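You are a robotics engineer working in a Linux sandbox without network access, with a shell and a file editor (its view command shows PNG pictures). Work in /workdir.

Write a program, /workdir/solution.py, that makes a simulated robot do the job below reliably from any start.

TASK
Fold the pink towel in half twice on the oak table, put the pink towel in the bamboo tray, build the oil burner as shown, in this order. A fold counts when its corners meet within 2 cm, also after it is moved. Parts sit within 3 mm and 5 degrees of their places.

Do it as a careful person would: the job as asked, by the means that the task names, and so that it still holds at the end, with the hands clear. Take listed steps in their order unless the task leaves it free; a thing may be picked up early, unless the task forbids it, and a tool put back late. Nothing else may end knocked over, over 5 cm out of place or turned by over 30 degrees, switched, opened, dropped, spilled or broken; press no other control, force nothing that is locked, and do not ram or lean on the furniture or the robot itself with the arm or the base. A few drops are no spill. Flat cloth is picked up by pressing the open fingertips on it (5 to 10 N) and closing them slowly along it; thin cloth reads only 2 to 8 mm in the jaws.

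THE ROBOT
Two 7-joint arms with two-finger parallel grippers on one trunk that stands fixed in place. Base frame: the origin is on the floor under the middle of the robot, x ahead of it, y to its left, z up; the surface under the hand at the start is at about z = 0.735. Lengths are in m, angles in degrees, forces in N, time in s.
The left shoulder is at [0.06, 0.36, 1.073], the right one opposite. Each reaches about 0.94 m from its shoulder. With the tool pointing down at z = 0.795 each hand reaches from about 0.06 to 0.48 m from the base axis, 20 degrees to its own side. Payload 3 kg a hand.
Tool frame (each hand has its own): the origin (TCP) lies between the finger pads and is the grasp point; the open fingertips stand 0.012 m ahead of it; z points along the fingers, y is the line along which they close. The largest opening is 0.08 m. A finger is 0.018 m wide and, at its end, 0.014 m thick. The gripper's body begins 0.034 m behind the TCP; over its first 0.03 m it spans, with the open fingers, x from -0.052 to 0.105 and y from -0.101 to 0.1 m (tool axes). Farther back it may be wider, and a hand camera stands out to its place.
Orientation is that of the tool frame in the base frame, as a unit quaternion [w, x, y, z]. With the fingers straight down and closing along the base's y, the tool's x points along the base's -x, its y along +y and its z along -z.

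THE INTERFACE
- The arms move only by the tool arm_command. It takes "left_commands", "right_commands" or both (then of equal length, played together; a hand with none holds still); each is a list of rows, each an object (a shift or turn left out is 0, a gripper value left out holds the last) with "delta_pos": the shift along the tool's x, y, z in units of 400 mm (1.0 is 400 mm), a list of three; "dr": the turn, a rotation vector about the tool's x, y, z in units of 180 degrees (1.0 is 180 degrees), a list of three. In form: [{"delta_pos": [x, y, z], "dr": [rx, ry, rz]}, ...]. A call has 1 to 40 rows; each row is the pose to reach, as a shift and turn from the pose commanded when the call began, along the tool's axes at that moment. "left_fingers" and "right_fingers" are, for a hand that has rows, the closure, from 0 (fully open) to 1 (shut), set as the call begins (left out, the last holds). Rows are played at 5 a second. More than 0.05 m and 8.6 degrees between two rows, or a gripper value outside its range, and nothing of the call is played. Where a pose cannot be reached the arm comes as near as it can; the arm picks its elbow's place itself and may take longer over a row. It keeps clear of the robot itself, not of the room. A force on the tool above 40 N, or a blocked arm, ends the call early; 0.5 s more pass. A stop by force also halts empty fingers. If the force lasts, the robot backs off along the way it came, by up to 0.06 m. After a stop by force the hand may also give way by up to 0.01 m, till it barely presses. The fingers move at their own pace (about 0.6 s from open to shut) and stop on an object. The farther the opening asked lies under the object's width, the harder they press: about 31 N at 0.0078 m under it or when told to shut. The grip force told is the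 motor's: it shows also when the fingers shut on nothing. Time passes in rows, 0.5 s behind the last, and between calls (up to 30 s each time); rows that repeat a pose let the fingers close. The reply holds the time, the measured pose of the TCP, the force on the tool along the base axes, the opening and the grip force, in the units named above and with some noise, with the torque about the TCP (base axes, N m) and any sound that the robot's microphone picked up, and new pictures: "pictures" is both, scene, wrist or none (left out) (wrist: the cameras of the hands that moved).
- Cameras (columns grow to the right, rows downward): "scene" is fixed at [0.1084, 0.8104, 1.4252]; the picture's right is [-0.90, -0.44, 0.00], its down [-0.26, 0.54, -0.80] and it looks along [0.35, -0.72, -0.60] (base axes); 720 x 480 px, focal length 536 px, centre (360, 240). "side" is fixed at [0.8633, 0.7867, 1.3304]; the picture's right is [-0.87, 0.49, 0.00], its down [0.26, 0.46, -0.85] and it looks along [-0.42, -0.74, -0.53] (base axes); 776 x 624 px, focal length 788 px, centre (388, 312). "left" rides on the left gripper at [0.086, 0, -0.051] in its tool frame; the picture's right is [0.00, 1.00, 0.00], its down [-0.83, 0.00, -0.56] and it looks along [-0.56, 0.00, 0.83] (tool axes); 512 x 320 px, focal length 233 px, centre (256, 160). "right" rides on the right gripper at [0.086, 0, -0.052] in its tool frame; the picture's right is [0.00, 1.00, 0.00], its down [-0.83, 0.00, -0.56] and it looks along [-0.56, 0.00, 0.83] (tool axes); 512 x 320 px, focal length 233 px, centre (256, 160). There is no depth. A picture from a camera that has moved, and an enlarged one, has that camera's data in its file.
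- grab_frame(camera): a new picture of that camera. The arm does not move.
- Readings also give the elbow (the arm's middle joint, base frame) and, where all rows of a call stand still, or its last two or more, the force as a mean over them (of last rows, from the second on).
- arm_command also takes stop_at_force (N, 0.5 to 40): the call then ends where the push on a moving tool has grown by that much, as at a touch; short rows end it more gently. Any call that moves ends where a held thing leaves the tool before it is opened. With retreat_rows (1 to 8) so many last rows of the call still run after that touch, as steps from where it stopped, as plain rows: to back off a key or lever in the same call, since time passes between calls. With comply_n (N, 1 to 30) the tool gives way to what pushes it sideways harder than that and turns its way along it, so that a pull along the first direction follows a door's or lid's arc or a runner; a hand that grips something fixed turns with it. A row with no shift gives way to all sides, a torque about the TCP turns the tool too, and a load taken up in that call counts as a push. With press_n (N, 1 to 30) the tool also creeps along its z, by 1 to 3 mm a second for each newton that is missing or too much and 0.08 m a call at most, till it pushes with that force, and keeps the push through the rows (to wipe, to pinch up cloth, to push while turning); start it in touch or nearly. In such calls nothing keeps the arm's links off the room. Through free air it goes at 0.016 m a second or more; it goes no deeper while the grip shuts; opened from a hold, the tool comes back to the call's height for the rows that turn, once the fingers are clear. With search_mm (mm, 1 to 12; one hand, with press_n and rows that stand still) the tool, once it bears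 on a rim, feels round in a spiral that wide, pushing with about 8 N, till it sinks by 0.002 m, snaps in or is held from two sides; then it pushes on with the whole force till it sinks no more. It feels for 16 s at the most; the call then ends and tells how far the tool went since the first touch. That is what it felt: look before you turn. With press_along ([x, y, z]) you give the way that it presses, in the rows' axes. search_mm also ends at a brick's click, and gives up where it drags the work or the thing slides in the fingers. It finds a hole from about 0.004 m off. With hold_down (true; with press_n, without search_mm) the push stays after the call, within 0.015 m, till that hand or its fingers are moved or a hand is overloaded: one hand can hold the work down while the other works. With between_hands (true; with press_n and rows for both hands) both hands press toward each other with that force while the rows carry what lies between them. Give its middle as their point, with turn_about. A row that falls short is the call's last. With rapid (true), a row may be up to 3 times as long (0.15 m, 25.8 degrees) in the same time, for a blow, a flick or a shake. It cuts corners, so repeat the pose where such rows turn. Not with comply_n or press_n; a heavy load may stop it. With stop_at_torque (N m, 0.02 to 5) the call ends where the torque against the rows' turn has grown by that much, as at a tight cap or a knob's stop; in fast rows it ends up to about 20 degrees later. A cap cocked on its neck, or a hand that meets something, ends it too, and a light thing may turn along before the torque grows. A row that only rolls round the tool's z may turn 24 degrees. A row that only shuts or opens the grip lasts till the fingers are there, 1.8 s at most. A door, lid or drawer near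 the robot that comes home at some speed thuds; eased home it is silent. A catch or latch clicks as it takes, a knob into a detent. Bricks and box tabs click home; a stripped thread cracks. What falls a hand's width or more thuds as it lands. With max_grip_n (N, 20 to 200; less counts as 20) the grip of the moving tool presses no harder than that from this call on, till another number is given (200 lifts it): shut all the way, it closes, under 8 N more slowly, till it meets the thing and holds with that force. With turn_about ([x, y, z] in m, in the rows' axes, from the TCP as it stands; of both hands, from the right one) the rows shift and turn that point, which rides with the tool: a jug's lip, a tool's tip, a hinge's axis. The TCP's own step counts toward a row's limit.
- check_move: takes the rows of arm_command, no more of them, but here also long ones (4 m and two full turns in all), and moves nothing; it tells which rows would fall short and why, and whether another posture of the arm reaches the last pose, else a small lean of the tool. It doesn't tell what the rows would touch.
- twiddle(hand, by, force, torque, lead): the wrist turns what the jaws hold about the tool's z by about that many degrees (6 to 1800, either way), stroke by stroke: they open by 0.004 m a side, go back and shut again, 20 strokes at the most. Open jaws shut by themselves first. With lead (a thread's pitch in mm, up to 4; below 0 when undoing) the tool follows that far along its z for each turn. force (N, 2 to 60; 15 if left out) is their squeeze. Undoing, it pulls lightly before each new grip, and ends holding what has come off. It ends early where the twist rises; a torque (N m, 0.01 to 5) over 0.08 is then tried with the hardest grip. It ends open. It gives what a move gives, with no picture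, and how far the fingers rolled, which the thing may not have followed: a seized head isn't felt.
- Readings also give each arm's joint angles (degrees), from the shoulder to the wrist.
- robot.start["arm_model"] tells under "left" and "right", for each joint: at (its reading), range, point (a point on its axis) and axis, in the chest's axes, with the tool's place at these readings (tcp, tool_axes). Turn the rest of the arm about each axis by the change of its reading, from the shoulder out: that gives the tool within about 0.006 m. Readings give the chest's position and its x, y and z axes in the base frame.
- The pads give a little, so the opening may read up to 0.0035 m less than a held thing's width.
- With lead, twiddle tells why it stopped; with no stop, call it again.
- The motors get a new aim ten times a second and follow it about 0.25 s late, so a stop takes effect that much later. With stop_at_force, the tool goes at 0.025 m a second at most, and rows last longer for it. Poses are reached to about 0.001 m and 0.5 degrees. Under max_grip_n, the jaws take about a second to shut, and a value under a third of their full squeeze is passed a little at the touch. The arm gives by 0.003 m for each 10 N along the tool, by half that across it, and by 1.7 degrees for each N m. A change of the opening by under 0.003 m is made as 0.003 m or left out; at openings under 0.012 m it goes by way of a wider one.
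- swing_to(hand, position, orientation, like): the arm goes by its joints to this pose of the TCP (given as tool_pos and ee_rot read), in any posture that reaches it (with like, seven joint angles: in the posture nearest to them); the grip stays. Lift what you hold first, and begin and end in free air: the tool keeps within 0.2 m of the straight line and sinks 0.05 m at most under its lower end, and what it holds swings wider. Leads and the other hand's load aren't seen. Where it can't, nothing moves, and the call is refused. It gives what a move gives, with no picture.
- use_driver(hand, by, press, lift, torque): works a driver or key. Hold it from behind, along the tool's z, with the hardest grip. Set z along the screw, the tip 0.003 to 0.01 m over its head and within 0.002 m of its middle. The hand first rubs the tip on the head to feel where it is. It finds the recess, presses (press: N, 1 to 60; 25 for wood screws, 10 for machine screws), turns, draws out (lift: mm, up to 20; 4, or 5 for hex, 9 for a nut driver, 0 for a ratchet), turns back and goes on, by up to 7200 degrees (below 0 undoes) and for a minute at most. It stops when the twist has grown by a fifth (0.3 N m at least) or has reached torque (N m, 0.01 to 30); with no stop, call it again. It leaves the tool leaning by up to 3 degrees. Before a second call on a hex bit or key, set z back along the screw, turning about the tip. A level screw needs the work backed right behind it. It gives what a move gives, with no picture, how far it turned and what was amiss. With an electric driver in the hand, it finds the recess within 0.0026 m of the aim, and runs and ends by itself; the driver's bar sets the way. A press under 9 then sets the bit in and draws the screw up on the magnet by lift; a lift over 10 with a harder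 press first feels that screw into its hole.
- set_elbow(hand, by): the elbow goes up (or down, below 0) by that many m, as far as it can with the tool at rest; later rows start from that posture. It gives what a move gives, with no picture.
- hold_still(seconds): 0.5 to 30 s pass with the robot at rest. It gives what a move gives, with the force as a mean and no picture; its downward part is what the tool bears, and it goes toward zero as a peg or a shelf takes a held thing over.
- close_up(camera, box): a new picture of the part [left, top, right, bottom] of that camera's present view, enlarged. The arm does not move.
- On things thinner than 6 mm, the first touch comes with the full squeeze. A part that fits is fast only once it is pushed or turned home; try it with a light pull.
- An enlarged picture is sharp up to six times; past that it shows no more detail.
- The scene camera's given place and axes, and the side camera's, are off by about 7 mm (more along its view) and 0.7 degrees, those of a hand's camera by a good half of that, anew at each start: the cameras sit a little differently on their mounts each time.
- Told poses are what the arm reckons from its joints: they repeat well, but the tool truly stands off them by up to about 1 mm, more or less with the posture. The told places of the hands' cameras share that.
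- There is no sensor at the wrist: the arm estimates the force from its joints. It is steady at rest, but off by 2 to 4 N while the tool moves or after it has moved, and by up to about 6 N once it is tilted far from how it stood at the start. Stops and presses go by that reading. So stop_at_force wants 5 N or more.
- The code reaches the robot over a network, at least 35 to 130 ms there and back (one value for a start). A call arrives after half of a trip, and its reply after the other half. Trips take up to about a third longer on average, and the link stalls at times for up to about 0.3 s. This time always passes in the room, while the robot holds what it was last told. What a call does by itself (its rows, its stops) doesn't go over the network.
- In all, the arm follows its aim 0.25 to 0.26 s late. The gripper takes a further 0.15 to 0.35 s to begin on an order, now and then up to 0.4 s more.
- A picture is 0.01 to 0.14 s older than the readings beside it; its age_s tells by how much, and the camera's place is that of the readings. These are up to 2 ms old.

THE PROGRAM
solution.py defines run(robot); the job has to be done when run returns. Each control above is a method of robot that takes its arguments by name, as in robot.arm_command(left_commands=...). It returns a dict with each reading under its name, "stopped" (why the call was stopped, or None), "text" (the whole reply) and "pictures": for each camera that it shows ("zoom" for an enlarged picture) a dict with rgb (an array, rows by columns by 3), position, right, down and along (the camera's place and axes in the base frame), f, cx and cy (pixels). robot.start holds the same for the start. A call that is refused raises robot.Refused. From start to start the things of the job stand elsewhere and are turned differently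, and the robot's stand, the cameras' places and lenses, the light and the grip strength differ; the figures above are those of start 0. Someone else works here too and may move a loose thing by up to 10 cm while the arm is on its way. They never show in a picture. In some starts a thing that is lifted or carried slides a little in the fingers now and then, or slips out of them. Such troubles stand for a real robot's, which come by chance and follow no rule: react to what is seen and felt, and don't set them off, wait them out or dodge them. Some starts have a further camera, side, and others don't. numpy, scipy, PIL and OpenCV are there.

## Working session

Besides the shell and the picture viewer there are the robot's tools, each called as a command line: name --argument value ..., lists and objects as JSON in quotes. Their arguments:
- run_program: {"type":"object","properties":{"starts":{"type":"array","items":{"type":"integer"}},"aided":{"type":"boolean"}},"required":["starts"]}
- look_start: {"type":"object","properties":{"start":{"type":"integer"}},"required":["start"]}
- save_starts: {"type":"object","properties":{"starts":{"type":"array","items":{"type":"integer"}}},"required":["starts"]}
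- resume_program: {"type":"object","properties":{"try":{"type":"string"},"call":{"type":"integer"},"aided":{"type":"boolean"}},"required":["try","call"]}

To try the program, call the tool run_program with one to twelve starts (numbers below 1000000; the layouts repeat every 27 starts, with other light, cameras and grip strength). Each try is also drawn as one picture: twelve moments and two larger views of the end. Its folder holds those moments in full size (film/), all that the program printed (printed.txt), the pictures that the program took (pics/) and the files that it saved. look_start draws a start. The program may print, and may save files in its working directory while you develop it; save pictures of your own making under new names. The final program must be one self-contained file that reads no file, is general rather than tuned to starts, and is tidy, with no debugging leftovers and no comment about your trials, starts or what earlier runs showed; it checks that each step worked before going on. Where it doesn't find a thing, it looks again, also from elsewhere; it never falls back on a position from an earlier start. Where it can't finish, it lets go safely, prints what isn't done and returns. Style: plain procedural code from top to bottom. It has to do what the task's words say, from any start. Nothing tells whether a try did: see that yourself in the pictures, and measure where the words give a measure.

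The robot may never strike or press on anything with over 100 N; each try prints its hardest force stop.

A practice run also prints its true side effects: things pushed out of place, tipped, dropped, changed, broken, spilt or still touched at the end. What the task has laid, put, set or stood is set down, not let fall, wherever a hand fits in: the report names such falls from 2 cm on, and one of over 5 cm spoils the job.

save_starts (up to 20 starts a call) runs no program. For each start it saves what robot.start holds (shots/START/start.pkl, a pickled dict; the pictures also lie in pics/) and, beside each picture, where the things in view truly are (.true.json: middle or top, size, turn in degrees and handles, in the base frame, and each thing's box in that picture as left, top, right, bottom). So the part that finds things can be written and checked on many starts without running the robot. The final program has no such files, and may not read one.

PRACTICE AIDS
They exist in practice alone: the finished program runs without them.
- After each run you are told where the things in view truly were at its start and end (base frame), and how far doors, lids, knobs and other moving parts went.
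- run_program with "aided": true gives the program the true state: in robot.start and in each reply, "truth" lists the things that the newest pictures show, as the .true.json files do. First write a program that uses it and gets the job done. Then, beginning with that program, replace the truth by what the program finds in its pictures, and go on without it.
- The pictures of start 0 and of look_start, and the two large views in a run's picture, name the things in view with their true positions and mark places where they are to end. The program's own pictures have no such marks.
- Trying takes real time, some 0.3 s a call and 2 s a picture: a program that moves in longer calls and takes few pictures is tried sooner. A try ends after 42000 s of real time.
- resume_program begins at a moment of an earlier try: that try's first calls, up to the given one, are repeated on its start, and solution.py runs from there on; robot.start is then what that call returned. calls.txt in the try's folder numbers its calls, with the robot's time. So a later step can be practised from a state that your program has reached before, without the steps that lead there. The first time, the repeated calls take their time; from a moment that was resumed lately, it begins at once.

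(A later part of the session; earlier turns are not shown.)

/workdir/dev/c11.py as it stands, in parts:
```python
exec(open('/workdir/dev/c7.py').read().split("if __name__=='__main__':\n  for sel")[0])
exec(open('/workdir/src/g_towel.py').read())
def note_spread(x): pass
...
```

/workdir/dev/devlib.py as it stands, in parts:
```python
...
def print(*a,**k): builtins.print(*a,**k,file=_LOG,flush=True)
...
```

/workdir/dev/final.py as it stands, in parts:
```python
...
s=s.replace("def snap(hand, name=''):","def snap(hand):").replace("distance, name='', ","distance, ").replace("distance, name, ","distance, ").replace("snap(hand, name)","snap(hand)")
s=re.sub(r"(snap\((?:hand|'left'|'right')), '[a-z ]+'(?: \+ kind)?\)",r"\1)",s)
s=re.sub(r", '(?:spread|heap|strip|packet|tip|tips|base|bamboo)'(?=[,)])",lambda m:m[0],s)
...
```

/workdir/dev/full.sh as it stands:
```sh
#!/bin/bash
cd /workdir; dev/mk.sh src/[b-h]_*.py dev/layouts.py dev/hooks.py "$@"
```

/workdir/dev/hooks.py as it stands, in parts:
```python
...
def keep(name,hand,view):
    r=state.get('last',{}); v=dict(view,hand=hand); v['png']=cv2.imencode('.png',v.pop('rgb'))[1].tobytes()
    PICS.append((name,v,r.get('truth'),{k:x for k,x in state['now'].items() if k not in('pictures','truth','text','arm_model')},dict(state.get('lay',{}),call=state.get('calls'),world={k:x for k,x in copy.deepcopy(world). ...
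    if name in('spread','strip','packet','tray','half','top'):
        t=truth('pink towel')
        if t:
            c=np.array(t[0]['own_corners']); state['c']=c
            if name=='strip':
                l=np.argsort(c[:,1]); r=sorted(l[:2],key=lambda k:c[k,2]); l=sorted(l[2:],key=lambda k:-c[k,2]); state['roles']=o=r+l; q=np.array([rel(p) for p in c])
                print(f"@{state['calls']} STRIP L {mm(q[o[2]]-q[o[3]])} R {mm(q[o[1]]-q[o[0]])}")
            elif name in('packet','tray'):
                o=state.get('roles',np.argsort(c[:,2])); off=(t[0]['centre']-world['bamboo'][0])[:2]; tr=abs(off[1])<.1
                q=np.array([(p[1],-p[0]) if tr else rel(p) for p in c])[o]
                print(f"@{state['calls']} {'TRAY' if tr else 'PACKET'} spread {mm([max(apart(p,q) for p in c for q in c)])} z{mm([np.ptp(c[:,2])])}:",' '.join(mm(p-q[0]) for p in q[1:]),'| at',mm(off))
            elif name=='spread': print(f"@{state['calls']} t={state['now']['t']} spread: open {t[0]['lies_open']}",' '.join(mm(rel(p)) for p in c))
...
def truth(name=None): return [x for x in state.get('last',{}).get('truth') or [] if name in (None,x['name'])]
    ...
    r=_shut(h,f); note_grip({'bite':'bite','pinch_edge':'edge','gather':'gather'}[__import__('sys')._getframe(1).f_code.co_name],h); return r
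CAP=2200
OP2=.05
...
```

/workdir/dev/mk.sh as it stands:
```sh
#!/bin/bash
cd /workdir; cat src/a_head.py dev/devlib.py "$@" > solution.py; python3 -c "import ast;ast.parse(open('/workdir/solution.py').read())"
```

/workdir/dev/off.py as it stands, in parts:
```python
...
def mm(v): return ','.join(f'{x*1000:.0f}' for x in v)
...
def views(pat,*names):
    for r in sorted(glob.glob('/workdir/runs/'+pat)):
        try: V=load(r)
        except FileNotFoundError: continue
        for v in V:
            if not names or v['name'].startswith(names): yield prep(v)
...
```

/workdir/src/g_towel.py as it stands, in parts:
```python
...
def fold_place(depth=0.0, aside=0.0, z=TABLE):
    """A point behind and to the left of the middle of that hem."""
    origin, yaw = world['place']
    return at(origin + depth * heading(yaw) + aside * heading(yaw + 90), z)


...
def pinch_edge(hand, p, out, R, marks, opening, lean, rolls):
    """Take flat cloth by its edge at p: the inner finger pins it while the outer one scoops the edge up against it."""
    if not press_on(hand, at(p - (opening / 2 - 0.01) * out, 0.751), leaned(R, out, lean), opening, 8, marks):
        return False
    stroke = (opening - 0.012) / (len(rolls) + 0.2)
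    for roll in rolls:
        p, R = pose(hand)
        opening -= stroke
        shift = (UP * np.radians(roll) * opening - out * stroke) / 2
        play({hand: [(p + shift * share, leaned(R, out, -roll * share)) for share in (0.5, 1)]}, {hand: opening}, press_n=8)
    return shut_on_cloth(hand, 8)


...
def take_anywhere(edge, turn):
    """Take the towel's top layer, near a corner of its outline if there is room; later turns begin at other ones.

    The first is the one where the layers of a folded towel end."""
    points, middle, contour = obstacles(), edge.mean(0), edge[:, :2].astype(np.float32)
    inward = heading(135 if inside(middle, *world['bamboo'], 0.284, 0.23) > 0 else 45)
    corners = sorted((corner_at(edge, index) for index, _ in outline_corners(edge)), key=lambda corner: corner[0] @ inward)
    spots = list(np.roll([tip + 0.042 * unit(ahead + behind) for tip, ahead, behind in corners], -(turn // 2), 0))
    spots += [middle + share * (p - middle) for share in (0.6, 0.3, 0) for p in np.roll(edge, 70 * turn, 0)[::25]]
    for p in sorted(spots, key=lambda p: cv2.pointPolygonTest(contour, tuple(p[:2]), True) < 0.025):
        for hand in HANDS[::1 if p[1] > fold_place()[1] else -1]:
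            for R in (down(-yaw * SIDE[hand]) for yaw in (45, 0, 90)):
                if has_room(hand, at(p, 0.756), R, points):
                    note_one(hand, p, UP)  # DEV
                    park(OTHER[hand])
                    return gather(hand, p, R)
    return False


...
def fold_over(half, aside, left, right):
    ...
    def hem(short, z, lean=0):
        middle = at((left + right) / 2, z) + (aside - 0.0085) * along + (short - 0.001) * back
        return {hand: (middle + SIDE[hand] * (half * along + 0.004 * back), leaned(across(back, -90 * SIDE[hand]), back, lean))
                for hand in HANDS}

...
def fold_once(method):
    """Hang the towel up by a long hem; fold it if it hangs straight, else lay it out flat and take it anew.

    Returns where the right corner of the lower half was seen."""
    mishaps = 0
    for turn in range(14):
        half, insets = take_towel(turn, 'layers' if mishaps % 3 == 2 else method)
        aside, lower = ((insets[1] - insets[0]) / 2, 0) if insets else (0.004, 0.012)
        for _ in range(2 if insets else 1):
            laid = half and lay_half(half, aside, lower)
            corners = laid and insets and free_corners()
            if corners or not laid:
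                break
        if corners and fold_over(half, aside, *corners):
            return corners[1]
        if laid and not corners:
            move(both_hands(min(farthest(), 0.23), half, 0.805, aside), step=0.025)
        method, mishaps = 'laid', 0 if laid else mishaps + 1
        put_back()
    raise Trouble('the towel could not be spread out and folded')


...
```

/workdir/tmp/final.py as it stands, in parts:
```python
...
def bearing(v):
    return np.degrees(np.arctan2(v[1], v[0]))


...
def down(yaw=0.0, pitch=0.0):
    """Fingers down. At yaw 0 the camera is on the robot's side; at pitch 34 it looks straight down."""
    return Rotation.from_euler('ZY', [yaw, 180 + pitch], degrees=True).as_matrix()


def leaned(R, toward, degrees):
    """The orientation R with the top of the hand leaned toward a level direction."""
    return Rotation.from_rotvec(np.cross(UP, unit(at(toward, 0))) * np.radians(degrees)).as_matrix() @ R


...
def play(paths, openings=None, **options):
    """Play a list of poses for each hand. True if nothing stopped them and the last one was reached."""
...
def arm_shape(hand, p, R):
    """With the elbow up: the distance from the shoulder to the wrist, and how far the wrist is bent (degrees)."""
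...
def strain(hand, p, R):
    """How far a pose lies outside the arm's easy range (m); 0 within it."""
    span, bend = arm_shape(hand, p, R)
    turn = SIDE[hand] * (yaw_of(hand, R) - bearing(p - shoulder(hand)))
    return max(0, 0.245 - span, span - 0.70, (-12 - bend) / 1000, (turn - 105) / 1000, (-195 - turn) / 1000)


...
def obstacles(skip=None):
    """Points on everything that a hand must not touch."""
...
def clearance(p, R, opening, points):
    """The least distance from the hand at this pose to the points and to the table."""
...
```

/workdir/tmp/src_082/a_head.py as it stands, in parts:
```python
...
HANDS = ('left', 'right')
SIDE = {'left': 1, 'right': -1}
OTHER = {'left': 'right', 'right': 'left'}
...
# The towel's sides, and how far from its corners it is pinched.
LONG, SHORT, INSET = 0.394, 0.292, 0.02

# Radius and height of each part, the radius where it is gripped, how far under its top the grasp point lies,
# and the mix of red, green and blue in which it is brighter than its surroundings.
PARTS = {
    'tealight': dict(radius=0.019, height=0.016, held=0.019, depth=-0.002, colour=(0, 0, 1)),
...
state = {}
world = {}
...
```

```bash
cd /workdir; python3 - <<'E'
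def edit(p,*pairs):
    s=open(p).read()
    for a,b in pairs:
        assert s.count(a)==1,(s.count(a),a); s=s.replace(a,b)
    open(p,'w').write(s)
edit('src/g_towel.py',
("(aside - 0.0085)","(aside - 0.01)"),
("""        play({hand: [(p + shift * share, leaned(R, out, -roll * share)) for share in (0.5, 1)]}, {hand: opening}, press_n=8)
""","""        path = [(p + shift * share, leaned(R, out, -roll * share)) for share in (0.5, 1)]
        play({hand: path}, {hand: opening}, press_n=8, max_grip_n=200 if roll else 20)
"""),
("""    for turn in range(14):
""","""    for turn in range(14):
        if state['now']['t'] > PATIENCE:
            break
"""))
edit('src/a_head.py',("LONG, SHORT, INSET = 0.394, 0.292, 0.02\n","LONG, SHORT, INSET = 0.394, 0.292, 0.02\n\n# The time (s) after which the towel is not taken up anew.\nPATIENCE = 2900\n"))
edit('dev/final.py',("(?:hand|'left'|'right')","(?:hand|other|'left'|'right')"))
edit('dev/hooks.py',("CAP=2200","CAP=9999"),("""        t=truth('pink towel')
        if t:
            c=np.array(t[0]['own_corners']); state['c']=c""","""        t=truth('pink towel')
        if not t and name in('spread','strip','packet'): print(f"@{state['calls']} t={state['now']['t']:.0f} {name.upper()}")
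        if t:
            c=np.array(t[0]['own_corners']); state['c']=c"""))
E
cat > dev/lint.py <<'E'
import ast,sys,builtins,symtable,inspect
src=open(sys.argv[1]).read(); tree=ast.parse(src); ns={}
import os; os.chdir('/workdir/tmp'); exec(src,ns)
def walk(t):
    for s in t.get_symbols():
        if s.is_global() and s.is_referenced() and s.get_name() not in ns and not hasattr(builtins,s.get_name()): print('undefined',t.get_name(),s.get_name())
        if t.get_type()=='function' and s.is_local() and not s.is_referenced() and s.get_name() not in('_','.0') and not any(s.get_name() in c.get_identifiers() for c in t.get_children()): print('unused local',t.get_name(),s.get_name())
    for c in t.get_children(): walk(c)
walk(symtable.symtable(src,'s','exec'))
used={n.id for n in ast.walk(tree) if isinstance(n,ast.Name) and isinstance(n.ctx,ast.Load)}
print('unused',[k for k in ns if k not in used and k not in('run','__builtins__','__doc__')])
for n in ast.walk(tree):
    if isinstance(n,ast.Call) and isinstance(n.func,ast.Name) and inspect.isfunction(ns.get(n.func.id)) and not any(isinstance(a,ast.Starred) for a in n.args):
        try: inspect.signature(ns[n.func.id]).bind(*n.args,**{k.arg:0 for k in n.keywords if k.arg})
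        except TypeError as e: print(n.lineno,n.func.id,e)
print('longest',max(map(len,src.splitlines())))
E
python3 dev/final.py; python3 dev/lint.py tmp/final.py; grep -n "look_at(\|see_towel(\|snap(" tmp/final.py | cut -c1-170
cat > dev/c12.py <<'E'
exec(open('/workdir/dev/off.py').read()); exec(open('/workdir/src/g_towel.py').read())
seen=set()
for v in views('08[02]_*','spread'):
    if v['lay']['n'] in seen: continue
    seen.add(v['lay']['n']); world.update(v['lay']['world']); o=''
    for hand in HANDS:
        other=OTHER[hand]; top=fold_place(.09,-.03-.1*SIDE[hand],1.225); stand=np.array([.52,fold_place()[1]-.03+.38*SIDE[other],1.]); R=down(bearing(top-stand),-20)
        o+=f" | {mm(stand)} yaw {bearing(top-stand):.0f} strain {strain(other,stand,R):.3f} shape {np.round(arm_shape(other,stand,R),2)} clr {clearance(stand,R,.08,obstacles()):.3f}"
    print(v['lay']['n'],o)
E
python3 dev/c12.py
```

```text
1669 lines
unused local outline count
unused local send p0
unused local send R0
unused local play first
unused local between hand
unused local move rest
unused local stay rows
unused local crossing_room z
unused local rise by
unused local leaflet_points foot
unused local obstacles z
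unused local obstacles shape
unused local finger_mask side
unused local towel_outline steps
unused local corner_near reach
unused local cylinder toward
unused local tones foot
unused local lambda yaw
unused local from_above weights
unused local from_above grid
unused local table_edges yaw
unused local wedge_scores p
unused local wedge_scores shifts
unused local wedge_scores span
unused local wedge_scores image
unused local sight_line view
unused local sight_line p
unused local sight_line contour
unused local corner_spread guess
unused local corner_spread highest
unused local corner_spread near
unused local survey x
unused local survey y
unused local survey pitch
unused local likeliest_part taken
unused local lambda yaw
unused local free_spots beyond
unused local free_spots radius
unused local free_spots others
unused local fit_base part
unused local inspect_base yaws
unused local pinch_edge shift
unused local both_hands depth
unused local both_hands half
unused local both_hands z
unused local both_hands aside
unused local lay_half lower
unused local hem lean
unused local hem middle
unused local draw_into_tray centre
unused local prepare edge
unused local prepare heap
unused []
longest 139
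768:def snap(hand):
782:def look_at(hand, target, distance, yaws=(0, -30, 30, -60, 60, -90, 90), pitches=(21, 30, 10, 40, 0, -10, -20), opening=None):
792:    return snap(hand)
820:    view = look_at('right', world['bamboo'][0], 0.36, opening=0.08)
884:            views.append(snap('left'))
946:    foot, score = fit_part(snap(hand), kind, part['foot'], 0.014)
951:        foot, score = fit_part(snap(hand), kind, foot, 0.002)
1060:        view = look_at(hand, centre, 0.2, [yaw + turn for turn in (0, 30, -30) for yaw in yaws], (0, -10, 45, -20))
1063:        views = [view, look_at(hand, centre, 0.36)]
1072:    if fit_base(snap(hand), part):
1126:def see_towel(near, distance, z=TABLE + 0.003):
1129:        state['overview'] = look_at('right', near, distance, opening=0.08)
1161:    edge = towel_outline(snap(hand), marks[0, 2])[0]
1327:    edge = towel_outline(look_at(hand, fold_place(0.09, 0.1 * SIDE[hand] - 0.03), 0.3, opening=0.08))[0]
1359:    view = snap(other)
1429:    view = look_at(hand, fold_place(0.09, 0.04 * SIDE[hand]), 0.27, opening=0.08)
1473:    corners = [corner_near(towel_outline(snap(hand))[0], fold_place(0.01, SIDE[hand] * LONG / 2), 0.05)
1510:    edge = see_towel(fold_place(0.115), 0.4)
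1577:    corner = outer_corner(towel_outline(snap(hand), TABLE + 0.01)[0], corner, back, along)
1588:        edge = see_towel(fold_place(0.07), 0.3, TABLE + 0.006)
1614:        edge = see_towel(near, 0.3, TABLE + 0.014)
1624:        spread = corner_spread(snap(hand), state['overview'], corner, ways, TABLE + 0.004 * in_tray)
1650:    edge = see_towel(fold_place(0.15), 0.38)
0  | 520,-519,1000 yaw 100 strain 0.000 shape [ 0.46 62.79] clr 0.218 | 520,241,1000 yaw -106 strain 0.000 shape [ 0.41 51.33] clr 0.191
1  | 520,-419,1000 yaw 107 strain 0.000 shape [ 0.43 60.4 ] clr 0.231 | 520,341,1000 yaw -108 strain 0.000 shape [ 0.42 57.24] clr 0.162
3  | 520,-469,1000 yaw 82 strain 0.000 shape [ 0.42 52.95] clr 0.231 | 520,291,1000 yaw -82 strain 0.000 shape [ 0.38 43.25] clr 0.094
6  | 520,-519,1000 yaw 99 strain 0.000 shape [ 0.46 62.55] clr 0.231 | 520,241,1000 yaw -101 strain 0.000 shape [ 0.41 49.23] clr 0.157
9  | 520,-519,1000 yaw 100 strain 0.000 shape [ 0.46 62.79] clr 0.231 | 520,241,1000 yaw -106 strain 0.000 shape [ 0.41 51.33] clr 0.191
12  | 520,-469,1000 yaw 92 strain 0.000 shape [ 0.43 57.3 ] clr 0.231 | 520,291,1000 yaw -94 strain 0.000 shape [ 0.4  48.54] clr 0.105
14  | 520,-371,1000 yaw 111 strain 0.000 shape [ 0.43 59.74] clr 0.231 | 520,389,1000 yaw -109 strain 0.000 shape [ 0.43 59.71] clr 0.184
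17  | 520,-519,1000 yaw 99 strain 0.000 shape [ 0.46 62.56] clr 0.231 | 520,241,1000 yaw -101 strain 0.000 shape [ 0.41 49.36] clr 0.159
19  | 520,-471,1000 yaw 103 strain 0.000 shape [ 0.44 61.37] clr 0.231 | 520,289,1000 yaw -108 strain 0.000 shape [ 0.42 54.8 ] clr 0.187
22  | 520,-519,1000 yaw 82 strain 0.000 shape [ 0.44 55.88] clr 0.231 | 520,241,1000 yaw -83 strain 0.000 shape [ 0.38 41.38] clr 0.096
24  | 520,-517,1000 yaw 100 strain 0.000 shape [ 0.46 62.72] clr 0.231 | 520,243,1000 yaw -106 strain 0.000 shape [ 0.41 51.46] clr 0.123
25  | 520,-421,1000 yaw 107 strain 0.000 shape [ 0.43 60.42] clr 0.176 | 520,339,1000 yaw -109 strain 0.000 shape [ 0.42 57.21] clr 0.185
2  | 520,-517,1000 yaw 99 strain 0.000 shape [ 0.46 62.47] clr 0.231 | 520,243,1000 yaw -101 strain 0.000 shape [ 0.41 49.33] clr 0.155
5  | 520,-519,1000 yaw 99 strain 0.000 shape [ 0.46 62.56] clr 0.231 | 520,241,1000 yaw -101 strain 0.000 shape [ 0.41 49.36] clr 0.157
7  | 520,-419,1000 yaw 107 strain 0.000 shape [ 0.43 60.4 ] clr 0.231 | 520,341,1000 yaw -108 strain 0.000 shape [ 0.42 57.24] clr 0.158
10  | 520,-421,1000 yaw 102 strain 0.000 shape [ 0.43 58.66] clr 0.231 | 520,339,1000 yaw -102 strain 0.000 shape [ 0.41 54.54] clr 0.161
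15  | 520,-469,1000 yaw 91 strain 0.000 shape [ 0.43 57.01] clr 0.231 | 520,291,1000 yaw -91 strain 0.000 shape [ 0.39 47.58] clr 0.100
20  | 520,-519,1000 yaw 99 strain 0.000 shape [ 0.46 62.55] clr 0.231 | 520,241,1000 yaw -101 strain 0.000 shape [ 0.41 49.23] clr 0.155
```

```bash
cd /workdir; sed -i 's/tip + 0.042 \* unit/tip + 0.05 * unit/' src/g_towel.py; cat > dev/unaided.sh <<'E'
#!/bin/bash
cd /workdir; echo 'LAYOUTS={}' > tmp/nolay.py; dev/mk.sh src/[b-h]_*.py tmp/nolay.py dev/hooks.py "$@"
E
chmod +x dev/unaided.sh; dev/unaided.sh; python3 dev/lint.py solution.py | grep -v "unused local"; python3 dev/final.py; cp -r src tmp/src_083
```

```text
unused ['time', 'warnings', 'OP2', 'experiment']
longest 244
1669 lines
```

run_program --starts '[200,201,202,203,204,205,206,207,208,209,210,211]' --aided false

```text
start 200: the program ran to its end; ended at 1152 s after 647 calls; force stops 8, the hardest at 65 N; side effects: none; picture: runs/083_start200/film.png
truly, at the start (base frame, m): pink towel middle [0.479, -0.098, 0.754], its own corners [[0.451, -0.036, 0.738], [0.38, -0.173, 0.738], [0.612, -0.16, 0.74], [0.484, 0.032, 0.738]], 33% lying open; oak table top [0.635, -0.09, 0.735], turned -90.0 degrees; bamboo tray top [0.495, -0.435, 0.74], turned -90.0 degrees; burner base middle [0.583, 0.275, 0.746], turned 96.0 degrees; unlit tealight middle [0.46, 0.323, 0.747], turned -176.0 degrees; burner chimney middle [0.376, 0.414, 0.769], turned 147.0 degrees; oil dish middle [0.376, 0.013, 0.745], turned 127.0 degrees; geranium oil bottle middle [0.399, 0.293, 0.769], turned -108.0 degrees; geranium oil bottle middle [0.362, 0.085, 0.765], turned 163.0 degrees; burner parts tray middle [0.511, 0.263, 0.739], turned -91.0 degrees; oil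 burner leaflet middle [0.775, 0.042, 0.868], turned -90.0 degrees; bamboo tray middle [0.495, -0.435, 0.745], turned -90.0 degrees
truly, at the end (base frame, m): pink towel middle [0.512, -0.427, 0.751], its own corners [[0.586, -0.508, 0.763], [0.593, -0.511, 0.743], [0.597, -0.508, 0.751], [0.602, -0.51, 0.758]], 26% lying open; oak table top [0.635, -0.09, 0.735], turned -90.0 degrees; bamboo tray top [0.496, -0.439, 0.74], turned -89.0 degrees; burner base middle [0.583, 0.275, 0.746], turned 96.0 degrees; unlit tealight middle [0.583, 0.275, 0.755], turned -156.0 degrees; burner chimney middle [0.582, 0.276, 0.781], turned 147.0 degrees; oil dish middle [0.582, 0.276, 0.818], turned 67.0 degrees; geranium oil bottle middle [0.588, 0.215, 0.777], turned -128.0 degrees; geranium oil bottle middle [0.576, 0.336, 0.777], turned 143.0 degrees; bamboo tray middle [0.496, -0.439, 0.745], turned -89.0 degrees; burner parts tray middle [0.511, 0.263, 0.739], turned -91.0 degrees
truly, parts that move: till cash drawer slides from 0 (shut) to 300 (open) mm: 0 at the start, 0 to 0 on the way, 0 at the end

start 201: the program ran to its end; ended at 1349 s after 731 calls; force stops 5, the hardest at 45 N; side effects: none; picture: runs/083_start201/film.png
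truly, at the start (base frame, m): pink towel middle [0.645, -0.095, 0.754], its own corners [[0.635, -0.026, 0.738], [0.527, -0.135, 0.738], [0.746, -0.19, 0.74], [0.712, 0.035, 0.74]], 35% lying open; oak table top [0.735, -0.04, 0.735], turned -90.0 degrees; bamboo tray top [0.595, -0.385, 0.74], turned -90.0 degrees; burner base middle [0.69, 0.205, 0.746], turned -97.0 degrees; unlit tealight middle [0.692, 0.462, 0.743], turned 35.0 degrees; burner chimney middle [0.598, 0.282, 0.773], turned -97.0 degrees; oil dish middle [0.483, 0.424, 0.745], turned -68.0 degrees; geranium oil bottle middle [0.424, 0.231, 0.765], turned 85.0 degrees; geranium oil bottle middle [0.608, 0.22, 0.769], turned -83.0 degrees; oil burner leaflet middle [0.884, -0.159, 0.868], turned -93.0 degrees; burner parts tray middle [0.613, 0.225, 0.739], turned -97.0 degrees; bamboo tray middle [0.595, -0.385, 0.745], turned -90.0 degrees
truly, at the end (base frame, m): pink towel middle [0.605, -0.381, 0.751], its own corners [[0.699, -0.457, 0.751], [0.697, -0.459, 0.757], [0.681, -0.461, 0.767], [0.692, -0.459, 0.743]], 26% lying open; oak table top [0.735, -0.04, 0.735], turned -90.0 degrees; bamboo tray top [0.595, -0.385, 0.74], turned -90.0 degrees; burner base middle [0.69, 0.205, 0.746], turned -97.0 degrees; unlit tealight middle [0.691, 0.204, 0.755], turned -45.0 degrees; burner chimney middle [0.69, 0.204, 0.781], turned -98.0 degrees; oil dish middle [0.69, 0.205, 0.818], turned -98.0 degrees; geranium oil bottle middle [0.683, 0.145, 0.777], turned 44.0 degrees; geranium oil bottle middle [0.698, 0.264, 0.777], turned -124.0 degrees; bamboo tray middle [0.595, -0.385, 0.745], turned -90.0 degrees; face scrub tube middle [0.664, -0.812, 1.125], turned -179.0 degrees; face scrub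 tube middle [0.747, -0.81, 1.125], turned -179.0 degrees; burner parts tray middle [0.614, 0.225, 0.739], turned -97.0 degrees

start 202: the program ran to its end; ended at 632 s after 323 calls; force stops 0; side effects: none; picture: runs/083_start202/film.png
truly, at the start (base frame, m): pink towel middle [0.66, -0.146, 0.753], its own corners [[0.641, -0.078, 0.738], [0.547, -0.2, 0.738], [0.773, -0.227, 0.739], [0.696, -0.009, 0.738]], 35% lying open; oak table top [0.785, -0.09, 0.735], turned -90.0 degrees; bamboo tray top [0.645, -0.435, 0.74], turned -90.0 degrees; burner base middle [0.729, 0.25, 0.746], turned -87.0 degrees; unlit tealight middle [0.527, 0.056, 0.743], turned -152.0 degrees; burner chimney middle [0.715, 0.432, 0.769], turned -150.0 degrees; oil dish middle [0.466, 0.2, 0.745], turned 27.0 degrees; geranium oil bottle middle [0.552, 0.297, 0.769], turned 139.0 degrees; geranium oil bottle middle [0.478, 0.28, 0.765], turned 111.0 degrees; burner parts tray middle [0.651, 0.256, 0.739], turned -87.0 degrees; till cash key middle [0.359, 0.637, 1.074], slid to -0.0 (shut 0.0, open 0.002); bamboo tray middle [0.645, -0.435, 0.745], turned -90.0 degrees; oil burner leaflet middle [0.972, -0.213, 0.868], turned -81.0 degrees
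truly, at the end (base frame, m): pink towel middle [0.657, -0.428, 0.753], its own corners [[0.739, -0.504, 0.766], [0.737, -0.5, 0.743], [0.746, -0.503, 0.752], [0.754, -0.504, 0.759]], 26% lying open; oak table top [0.785, -0.09, 0.735], turned -90.0 degrees; bamboo tray top [0.645, -0.435, 0.74], turned -90.0 degrees; burner base middle [0.73, 0.252, 0.746], turned -87.0 degrees; unlit tealight middle [0.729, 0.251, 0.755], turned -21.0 degrees; burner chimney middle [0.73, 0.252, 0.781], turned -149.0 degrees; oil dish middle [0.73, 0.253, 0.818], turned 137.0 degrees; geranium oil bottle middle [0.733, 0.191, 0.777], turned 109.0 degrees; geranium oil bottle middle [0.726, 0.311, 0.777], turned 80.0 degrees; till cash key middle [0.359, 0.637, 1.074], slid to -0.0 (shut 0.0, open 0.002); till five key middle [0.239, 0.683, 1.088], slid to -0.0 (shut 0.0, open 0.002); till one key middle [0.215, 0.66, 1.081], slid to -0.0 (shut 0.0, open 0.002); bamboo tray middle [0.645, -0.435, 0.745], turned -90.0 degrees; till cash drawer middle [0.24, 0.685, 0.956], slid to 0.0 (shut 0.0, open 0.3); day cream jar middle [0.499, -0.873, 1.077], turned -179.0 degrees; day cream jar middle [0.407, -0.875, 1.077], turned -61.0 degrees
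truly, parts that move: till cash key slides from 0 (shut) to 2 (open) mm: -0 at the start, -0 to -0 on the way, -0 at the end; till one key slides from 0 (shut) to 2 (open) mm: -0 at the start, -0 to -0 on the way, -0 at the end; till five key slides from 0 (shut) to 2 (open) mm: -0 at the start, -0 to -0 on the way, -0 at the end; till cash drawer slides from 0 (shut) to 300 (open) mm: 0 at the start, 0 to 0 on the way, 0 at the end

start 203: the program ran to its end; ended at 1107 s after 549 calls; force stops 0; side effects: none; picture: runs/083_start203/film.png
truly, at the start (base frame, m): pink towel middle [0.593, 0.058, 0.754], its own corners [[0.547, 0.117, 0.738], [0.511, -0.036, 0.738], [0.724, 0.027, 0.74], [0.595, 0.181, 0.751]], 32% lying open; oak table top [0.635, 0.06, 0.735], turned -90.0 degrees; bamboo tray top [0.495, -0.285, 0.74], turned -90.0 degrees; burner base middle [0.618, 0.281, 0.746], turned -89.0 degrees; unlit tealight middle [0.499, 0.272, 0.747], turned 32.0 degrees; burner chimney middle [0.517, 0.343, 0.773], turned -89.0 degrees; oil dish middle [0.338, 0.194, 0.745], turned 5.0 degrees; geranium oil bottle middle [0.365, 0.315, 0.765], turned 80.0 degrees; geranium oil bottle middle [0.386, 0.573, 0.765], turned -41.0 degrees; burner parts tray middle [0.54, 0.289, 0.739], turned -89.0 degrees; oil burner leaflet middle [0.839, 0.116, 0.868], turned -92.0 degrees; bamboo tray middle [0.495, -0.285, 0.745], turned -90.0 degrees
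truly, at the end (base frame, m): pink towel middle [0.503, -0.267, 0.752], its own corners [[0.578, -0.351, 0.765], [0.58, -0.352, 0.743], [0.589, -0.35, 0.747], [0.589, -0.35, 0.756]], 26% lying open; oak table top [0.635, 0.06, 0.735], turned -90.0 degrees; bamboo tray top [0.496, -0.281, 0.74], turned -90.0 degrees; burner base middle [0.623, 0.282, 0.746], turned -88.0 degrees; unlit tealight middle [0.623, 0.282, 0.755], turned 43.0 degrees; burner chimney middle [0.623, 0.281, 0.781], turned -89.0 degrees; oil dish middle [0.623, 0.281, 0.818], turned -155.0 degrees; geranium oil bottle middle [0.626, 0.222, 0.777], turned 51.0 degrees; geranium oil bottle middle [0.621, 0.341, 0.777], turned -21.0 degrees; face scrub tube middle [0.564, -0.712, 1.125], turned -179.0 degrees; face scrub tube middle [0.647, -0.71, 1.125], turned -179.0 degrees; face scrub tube middle [0.562, -0.771, 1.125], turned -178.0 degrees; day cream jar middle [0.349, -0.723, 1.077], turned -179.0 degrees; day cream jar middle [0.257, -0.725, 1.077], turned -61.0 degrees; rose toner bottle middle [0.508, -0.713, 0.832], turned 167.0 degrees; rose toner bottle middle [0.584, -0.716, 0.832], turned 142.0 degrees

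start 204: the program ran to its end; ended at 1201 s after 640 calls; force stops 1, the hardest at 40 N; side effects: none; picture: runs/083_start204/film.png
truly, at the start (base frame, m): pink towel middle [0.628, -0.097, 0.754], its own corners [[0.618, -0.023, 0.738], [0.508, -0.133, 0.738], [0.723, -0.195, 0.739], [0.734, 0.019, 0.739]], 34% lying open; oak table top [0.735, -0.04, 0.735], turned -90.0 degrees; bamboo tray top [0.595, -0.385, 0.74], turned -90.0 degrees; burner base middle [0.719, 0.21, 0.746], turned -115.0 degrees; unlit tealight middle [0.65, 0.242, 0.747], turned -100.0 degrees; burner chimney middle [0.478, 0.502, 0.769], turned 103.0 degrees; oil dish middle [0.51, 0.043, 0.745], turned -36.0 degrees; geranium oil bottle middle [0.438, 0.323, 0.765], turned 140.0 degrees; geranium oil bottle middle [0.672, 0.51, 0.765], turned -151.0 degrees; bamboo tray middle [0.595, -0.385, 0.745], turned -90.0 degrees; burner parts tray middle [0.653, 0.252, 0.739], turned -115.0 degrees; oil burner leaflet middle [0.946, -0.043, 0.868], turned -88.0 degrees
truly, at the end (base frame, m): pink towel middle [0.606, -0.373, 0.751], its own corners [[0.694, -0.457, 0.753], [0.692, -0.458, 0.748], [0.682, -0.457, 0.743], [0.682, -0.46, 0.762]], 26% lying open; oak table top [0.735, -0.04, 0.735], turned -90.0 degrees; bamboo tray top [0.595, -0.385, 0.74], turned -90.0 degrees; burner base middle [0.718, 0.21, 0.746], turned -115.0 degrees; unlit tealight middle [0.717, 0.209, 0.755], turned -100.0 degrees; burner chimney middle [0.718, 0.21, 0.781], turned 123.0 degrees; oil dish middle [0.718, 0.211, 0.818], turned -36.0 degrees; geranium oil bottle middle [0.693, 0.156, 0.777], turned 81.0 degrees; geranium oil bottle middle [0.744, 0.264, 0.777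], turned 148.0 degrees; till cash key middle [0.309, 0.687, 1.074], slid to -0.0 (shut 0.0, open 0.002); day cream jar middle [0.449, -0.822, 1.077], turned -179.0 degrees; bamboo tray middle [0.595, -0.385, 0.745], turned -90.0 degrees; day cream jar middle [0.357, -0.824, 1.077], turned -61.0 degrees; face scrub tube middle [0.576, -0.873, 1.125], turned 178.0 degrees; burner parts tray middle [0.653, 0.252, 0.739], turned -115.0 degrees
truly, parts that move: till cash key slides from 0 (shut) to 2 (open) mm: -0 at the start, -0 to -0 on the way, -0 at the end; till cash drawer slides from 0 (shut) to 300 (open) mm: 0 at the start, 0 to 0 on the way, 0 at the end

start 205: the program ran to its end; ended at 816 s after 440 calls; force stops 3, the hardest at 53 N; side effects: none; picture: runs/083_start205/film.png
truly, at the start (base frame, m): pink towel middle [0.591, -0.156, 0.753], its own corners [[0.556, -0.091, 0.738], [0.495, -0.235, 0.738], [0.723, -0.214, 0.739], [0.623, -0.021, 0.74]], 33% lying open; oak table top [0.685, -0.09, 0.735], turned -90.0 degrees; bamboo tray top [0.545, -0.435, 0.74], turned -90.0 degrees; burner base middle [0.714, 0.289, 0.746], turned -115.0 degrees; unlit tealight middle [0.564, 0.285, 0.747], turned 138.0 degrees; burner chimney middle [0.442, 0.022, 0.769], turned -174.0 degrees; oil dish middle [0.644, 0.341, 0.749], turned -117.0 degrees; geranium oil bottle middle [0.444, 0.391, 0.765], turned 10.0 degrees; geranium oil bottle middle [0.644, 0.432, 0.769], turned 162.0 degrees; burner parts tray middle [0.648, 0.332, 0.739], turned -115.0 degrees; bamboo tray middle [0.545, -0.435, 0.745], turned -90.0 degrees
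truly, at the end (base frame, m): pink towel middle [0.558, -0.424, 0.752], its own corners [[0.632, -0.507, 0.764], [0.635, -0.51, 0.743], [0.644, -0.507, 0.745], [0.642, -0.509, 0.755]], 26% lying open; oak table top [0.685, -0.09, 0.735], turned -90.0 degrees; bamboo tray top [0.545, -0.435, 0.74], turned -90.0 degrees; burner base middle [0.715, 0.289, 0.746], turned -115.0 degrees; burner chimney middle [0.716, 0.289, 0.781], turned -174.0 degrees; oil dish middle [0.715, 0.289, 0.818], turned -108.0 degrees; geranium oil bottle middle [0.427, 0.353, 0.748], turned -25.0 degrees; geranium oil bottle middle [0.741, 0.343, 0.777], turned 96.0 degrees; bamboo tray middle [0.545, -0.435, 0.745], turned -90.0 degrees; burner parts tray middle [0.648, 0.332, 0.739], turned -115.0 degrees
truly, parts that move: till cash drawer slides from 0 (shut) to 300 (open) mm: 0 at the start, 0 to 0 on the way, 0 at the end

start 206: the program ran to its end; ended at 447 s after 222 calls; force stops 0; side effects: none; picture: runs/083_start206/film.png
truly, at the start (base frame, m): pink towel middle [0.54, -0.087, 0.754], its own corners [[0.5, -0.027, 0.738], [0.451, -0.173, 0.738], [0.673, -0.125, 0.739], [0.537, 0.053, 0.739]], 34% lying open; oak table top [0.685, -0.09, 0.735], turned -90.0 degrees; bamboo tray top [0.545, -0.435, 0.74], turned -90.0 degrees; burner base middle [0.613, 0.245, 0.746], turned -90.0 degrees; unlit tealight middle [0.519, 0.124, 0.743], turned -59.0 degrees; burner chimney middle [0.448, 0.308, 0.773], turned 38.0 degrees; oil dish middle [0.456, 0.449, 0.745], turned -140.0 degrees; geranium oil bottle middle [0.506, 0.231, 0.769], turned -164.0 degrees; geranium oil bottle middle [0.4, 0.044, 0.765], turned 172.0 degrees; burner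 parts tray middle [0.535, 0.255, 0.739], turned -90.0 degrees; oil burner leaflet middle [0.853, -0.162, 0.868], turned -98.0 degrees; bamboo tray middle [0.545, -0.435, 0.745], turned -90.0 degrees
truly, at the end (base frame, m): pink towel middle [0.54, -0.087, 0.754], its own corners [[0.5, -0.027, 0.738], [0.451, -0.173, 0.738], [0.673, -0.125, 0.739], [0.537, 0.053, 0.739]], 34% lying open; oak table top [0.685, -0.09, 0.735], turned -90.0 degrees; bamboo tray top [0.545, -0.435, 0.74], turned -90.0 degrees; burner base middle [0.632, 0.195, 0.746], turned -103.0 degrees; unlit tealight middle [0.52, 0.085, 0.743], turned -70.0 degrees; burner chimney middle [0.485, 0.291, 0.773], turned 26.0 degrees; oil dish middle [0.456, 0.449, 0.745], turned -140.0 degrees; geranium oil bottle middle [0.524, 0.39, 0.765], turned -164.0 degrees; geranium oil bottle middle [0.4, 0.044, 0.765], turned 172.0 degrees; bamboo tray middle [0.545, -0.435, 0.745], turned -90.0 degrees; face scrub tube middle [0.614, -0.862, 1.125], turned -179.0 degrees; day cream jar middle [0.399, -0.873, 1.077], turned -179.0 degrees; face scrub tube middle [0.697, -0.86, 1.125], turned -179.0 degrees; burner parts tray middle [0.554, 0.209, 0.739], turned -104.0 degrees

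start 207: the program ran to its end; ended at 1234 s after 644 calls; force stops 1, the hardest at 48 N; side effects: none; picture: runs/083_start207/film.png
truly, at the start (base frame, m): pink towel middle [0.491, -0.026, 0.754], its own corners [[0.48, 0.047, 0.738], [0.373, -0.065, 0.738], [0.593, -0.12, 0.739], [0.566, 0.093, 0.741]], 34% lying open; oak table top [0.585, -0.04, 0.735], turned -90.0 degrees; bamboo tray top [0.445, -0.385, 0.74], turned -90.0 degrees; burner base middle [0.491, 0.273, 0.746], turned -91.0 degrees; unlit tealight middle [0.351, 0.224, 0.747], turned -77.0 degrees; burner chimney middle [0.618, 0.307, 0.769], turned -2.0 degrees; oil dish middle [0.405, 0.346, 0.749], turned 10.0 degrees; geranium oil bottle middle [0.361, 0.505, 0.765], turned 18.0 degrees; geranium oil bottle middle [0.467, 0.487, 0.765], turned -25.0 degrees; burner parts tray middle [0.413, 0.284, 0.739], turned -91.0 degrees; oil burner leaflet middle [0.787, -0.031, 0.868], turned -96.0 degrees; bamboo tray middle [0.445, -0.385, 0.745], turned -90.0 degrees
truly, at the end (base frame, m): pink towel middle [0.456, -0.372, 0.751], its own corners [[0.549, -0.451, 0.749], [0.552, -0.45, 0.756], [0.534, -0.45, 0.764], [0.538, -0.454, 0.743]], 26% lying open; oak table top [0.585, -0.04, 0.735], turned -90.0 degrees; bamboo tray top [0.445, -0.385, 0.74], turned -90.0 degrees; burner base middle [0.492, 0.275, 0.746], turned -91.0 degrees; unlit tealight middle [0.491, 0.274, 0.755], turned -47.0 degrees; burner chimney middle [0.492, 0.275, 0.781], turned -2.0 degrees; oil dish middle [0.491, 0.275, 0.818], turned 31.0 degrees; geranium oil bottle middle [0.493, 0.335, 0.777], turned 28.0 degrees; geranium oil bottle middle [0.49, 0.215, 0.777], turned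 -55.0 degrees; bamboo tray middle [0.445, -0.385, 0.745], turned -90.0 degrees; burner parts tray middle [0.413, 0.285, 0.739], turned -91.0 degrees; day cream jar middle [0.299, -0.822, 1.077], turned -179.0 degrees; till cash key middle [0.159, 0.687, 1.074], slid to -0.0 (shut 0.0, open 0.002)
truly, parts that move: till cash key slides from 0 (shut) to 2 (open) mm: -0 at the start, -0 to -0 on the way, -0 at the end

start 208: the program ran to its end; ended at 661 s after 378 calls; force stops 3, the hardest at 46 N; side effects: none; picture: runs/083_start208/film.png
truly, at the start (base frame, m): pink towel middle [0.52, -0.092, 0.754], its own corners [[0.53, -0.027, 0.738], [0.396, -0.103, 0.738], [0.601, -0.217, 0.739], [0.639, 0.008, 0.739]], 34% lying open; oak table top [0.635, -0.04, 0.735], turned -90.0 degrees; bamboo tray top [0.495, -0.385, 0.74], turned -90.0 degrees; burner base middle [0.62, 0.311, 0.746], turned -100.0 degrees; unlit tealight middle [0.347, 0.127, 0.743], turned 78.0 degrees; burner chimney middle [0.533, 0.393, 0.773], turned -100.0 degrees; oil dish middle [0.321, 0.236, 0.745], turned -32.0 degrees; geranium oil bottle middle [0.349, 0.37, 0.765], turned -32.0 degrees; geranium oil bottle middle [0.467, 0.344, 0.769], turned 41.0 degrees; burner parts tray middle [0.545, 0.335, 0.739], turned -100.0 degrees; oil burner leaflet middle [0.824, 0.012, 0.868], turned -88.0 degrees; bamboo tray middle [0.495, -0.385, 0.745], turned -90.0 degrees
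truly, at the end (base frame, m): pink towel middle [0.5, -0.374, 0.751], its own corners [[0.578, -0.458, 0.766], [0.575, -0.456, 0.743], [0.584, -0.456, 0.747], [0.592, -0.457, 0.754]], 27% lying open; oak table top [0.635, -0.04, 0.735], turned -90.0 degrees; bamboo tray top [0.495, -0.385, 0.74], turned -90.0 degrees; burner base middle [0.619, 0.313, 0.746], turned -101.0 degrees; unlit tealight middle [0.619, 0.313, 0.755], turned 8.0 degrees; burner chimney middle [0.619, 0.313, 0.781], turned -121.0 degrees; oil dish middle [0.619, 0.313, 0.818], turned -32.0 degrees; geranium oil bottle middle [0.349, 0.37, 0.765], turned -32.0 degrees; geranium oil bottle middle [0.488, 0.403, 0.752], turned -20.0 degrees; face scrub tube middle [0.564, -0.812, 1.125], turned -179.0 degrees; bamboo tray middle [0.495, -0.385, 0.745], turned -90.0 degrees; face scrub tube middle [0.647, -0.81, 1.125], turned -179.0 degrees; burner parts tray middle [0.545, 0.335, 0.739], turned -100.0 degrees; face scrub tube middle [0.726, -0.81, 1.125], turned 179.0 degrees

start 209: the program ran to its end; ended at 617 s after 316 calls; force stops 4, the hardest at 58 N; side effects: none; picture: runs/083_start209/film.png
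truly, at the start (base frame, m): pink towel middle [0.635, -0.101, 0.755], its own corners [[0.605, -0.029, 0.738], [0.527, -0.165, 0.738], [0.751, -0.173, 0.739], [0.705, 0.039, 0.739]], 35% lying open; oak table top [0.685, -0.09, 0.735], turned -90.0 degrees; bamboo tray top [0.545, -0.435, 0.74], turned -90.0 degrees; burner base middle [0.664, 0.292, 0.746], turned -79.0 degrees; unlit tealight middle [0.384, 0.362, 0.743], turned -60.0 degrees; burner chimney middle [0.503, 0.219, 0.773], turned -155.0 degrees; oil dish middle [0.546, 0.065, 0.745], turned -70.0 degrees; geranium oil bottle middle [0.536, 0.478, 0.765], turned 102.0 degrees; geranium oil bottle middle [0.385, 0.227, 0.765], turned 17.0 degrees; burner parts tray middle [0.586, 0.287, 0.739], turned -79.0 degrees; oil burner leaflet middle [0.864, -0.154, 0.868], turned -74.0 degrees; bamboo tray middle [0.545, -0.435, 0.745], turned -90.0 degrees
truly, at the end (base frame, m): pink towel middle [0.56, -0.425, 0.752], its own corners [[0.647, -0.506, 0.764], [0.642, -0.503, 0.743], [0.645, -0.503, 0.754], [0.655, -0.5, 0.758]], 26% lying open; oak table top [0.685, -0.09, 0.735], turned -90.0 degrees; bamboo tray top [0.545, -0.435, 0.74], turned -90.0 degrees; burner base middle [0.664, 0.291, 0.746], turned -81.0 degrees; unlit tealight middle [0.665, 0.291, 0.755], turned -91.0 degrees; burner chimney middle [0.665, 0.291, 0.781], turned -158.0 degrees; oil dish middle [0.666, 0.291, 0.818], turned 176.0 degrees; geranium oil bottle middle [0.654, 0.35, 0.777], turned 82.0 degrees; geranium oil bottle middle [0.673, 0.232, 0.777], turned 0.0 degrees; bamboo tray middle [0.545, -0.435, 0.745], turned -90.0 degrees; burner parts tray middle [0.586, 0.287, 0.739], turned -79.0 degrees; face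 scrub tube middle [0.614, -0.862, 1.125], turned -179.0 degrees; day cream jar middle [0.399, -0.872, 1.077], turned -179.0 degrees; face scrub tube middle [0.697, -0.86, 1.125], turned -179.0 degrees
truly, parts that move: till cash drawer slides from 0 (shut) to 300 (open) mm: 0 at the start, 0 to 0 on the way, 0 at the end

start 210: the program ran to its end; ended at 1765 s after 877 calls; force stops 3, the hardest at 54 N; side effects: none; picture: runs/083_start210/film.png
truly, at the start (base frame, m): pink towel middle [0.523, -0.049, 0.754], its own corners [[0.513, 0.021, 0.738], [0.406, -0.089, 0.738], [0.625, -0.142, 0.74], [0.582, 0.078, 0.739]], 34% lying open; oak table top [0.635, -0.09, 0.735], turned -90.0 degrees; bamboo tray top [0.495, -0.435, 0.74], turned -90.0 degrees; burner base middle [0.563, 0.245, 0.746], turned -90.0 degrees; unlit tealight middle [0.548, 0.437, 0.743], turned -107.0 degrees; burner chimney middle [0.463, 0.31, 0.773], turned -90.0 degrees; oil dish middle [0.424, 0.449, 0.745], turned 74.0 degrees; geranium oil bottle middle [0.332, 0.094, 0.765], turned 130.0 degrees; geranium oil bottle middle [0.674, 0.238, 0.765], turned -30.0 degrees; burner parts tray middle [0.485, 0.255, 0.739], turned -90.0 degrees; oil burner leaflet middle [0.813, -0.058, 0.868], turned -75.0 degrees; succulent middle [0.958, 0.45, 0.824], turned -90.0 degrees; bamboo tray middle [0.495, -0.435, 0.745], turned -90.0 degrees
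truly, at the end (base frame, m): pink towel middle [0.511, -0.42, 0.755], its own corners [[0.597, -0.494, 0.744], [0.589, -0.503, 0.765], [0.602, -0.494, 0.754], [0.593, -0.503, 0.745]], 25% lying open; oak table top [0.635, -0.09, 0.735], turned -90.0 degrees; bamboo tray top [0.505, -0.43, 0.74], turned -89.0 degrees; burner base middle [0.563, 0.245, 0.746], turned -90.0 degrees; unlit tealight middle [0.562, 0.245, 0.755], turned -57.0 degrees; burner chimney middle [0.563, 0.245, 0.781], turned -90.0 degrees; oil dish middle [0.563, 0.245, 0.818], turned 74.0 degrees; geranium oil bottle middle [0.563, 0.304, 0.777], turned 101.0 degrees; geranium oil bottle middle [0.563, 0.185, 0.777], turned -70.0 degrees; till cash key middle [0.209, 0.637, 1.074], slid to -0.0 (shut 0.0, open 0.002); bamboo tray middle [0.505, -0.43, 0.745], turned -89.0 degrees; face scrub tube middle [0.564, -0.862, 1.125], turned -179.0 degrees; burner parts tray middle [0.485, 0.255, 0.739], turned -90.0 degrees; face scrub tube middle [0.647, -0.86, 1.125], turned -179.0 degrees; day cream jar middle [0.349, -0.872, 1.077], turned -179.0 degrees
truly, parts that move: till cash key slides from 0 (shut) to 2 (open) mm: -0 at the start, -0 to -0 on the way, -0 at the end

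start 211: the program ran to its end; ended at 549 s after 293 calls; force stops 1, the hardest at 40 N; side effects: none; picture: runs/083_start211/film.png
truly, at the start (base frame, m): pink towel middle [0.675, -0.144, 0.754], its own corners [[0.661, -0.074, 0.738], [0.558, -0.188, 0.738], [0.779, -0.232, 0.738], [0.744, -0.02, 0.74]], 34% lying open; oak table top [0.785, -0.09, 0.735], turned -90.0 degrees; bamboo tray top [0.645, -0.435, 0.74], turned -90.0 degrees; burner base middle [0.729, 0.193, 0.746], turned -86.0 degrees; unlit tealight middle [0.477, 0.133, 0.743], turned -18.0 degrees; burner chimney middle [0.58, 0.115, 0.773], turned -64.0 degrees; oil dish middle [0.64, 0.441, 0.745], turned 7.0 degrees; geranium oil bottle middle [0.656, 0.141, 0.769], turned 72.0 degrees; geranium oil bottle middle [0.589, 0.364, 0.765], turned 4.0 degrees; burner parts tray middle [0.651, 0.197, 0.739], turned -86.0 degrees; bamboo tray middle [0.645, -0.435, 0.745], turned -90.0 degrees
truly, at the end (base frame, m): pink towel middle [0.654, -0.427, 0.752], its own corners [[0.731, -0.506, 0.764], [0.741, -0.506, 0.743], [0.745, -0.503, 0.752], [0.747, -0.504, 0.759]], 26% lying open; oak table top [0.785, -0.09, 0.735], turned -90.0 degrees; bamboo tray top [0.645, -0.435, 0.74], turned -90.0 degrees; burner base middle [0.729, 0.192, 0.746], turned -86.0 degrees; unlit tealight middle [0.729, 0.192, 0.755], turned -8.0 degrees; burner chimney middle [0.729, 0.193, 0.781], turned -64.0 degrees; oil dish middle [0.729, 0.192, 0.818], turned -43.0 degrees; geranium oil bottle middle [0.733, 0.133, 0.777], turned 31.0 degrees; geranium oil bottle middle [0.725, 0.253, 0.777], turned -26.0 degrees; bamboo tray middle [0.645, -0.435, 0.745], turned -90.0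 degrees
truly, parts that move: till cash drawer slides from 0 (shut) to 300 (open) mm: 0 at the start, 0 to 0 on the way, 0 at the end; foot soak pump slides from 0 (shut) to 13 (open) mm: -0 at the start, -0 to -0 on the way, -0 at the end; tan lotion pump slides from 0 (shut) to 13 (open) mm: -0 at the start, -0 to -0 on the way, -0 at the end
```

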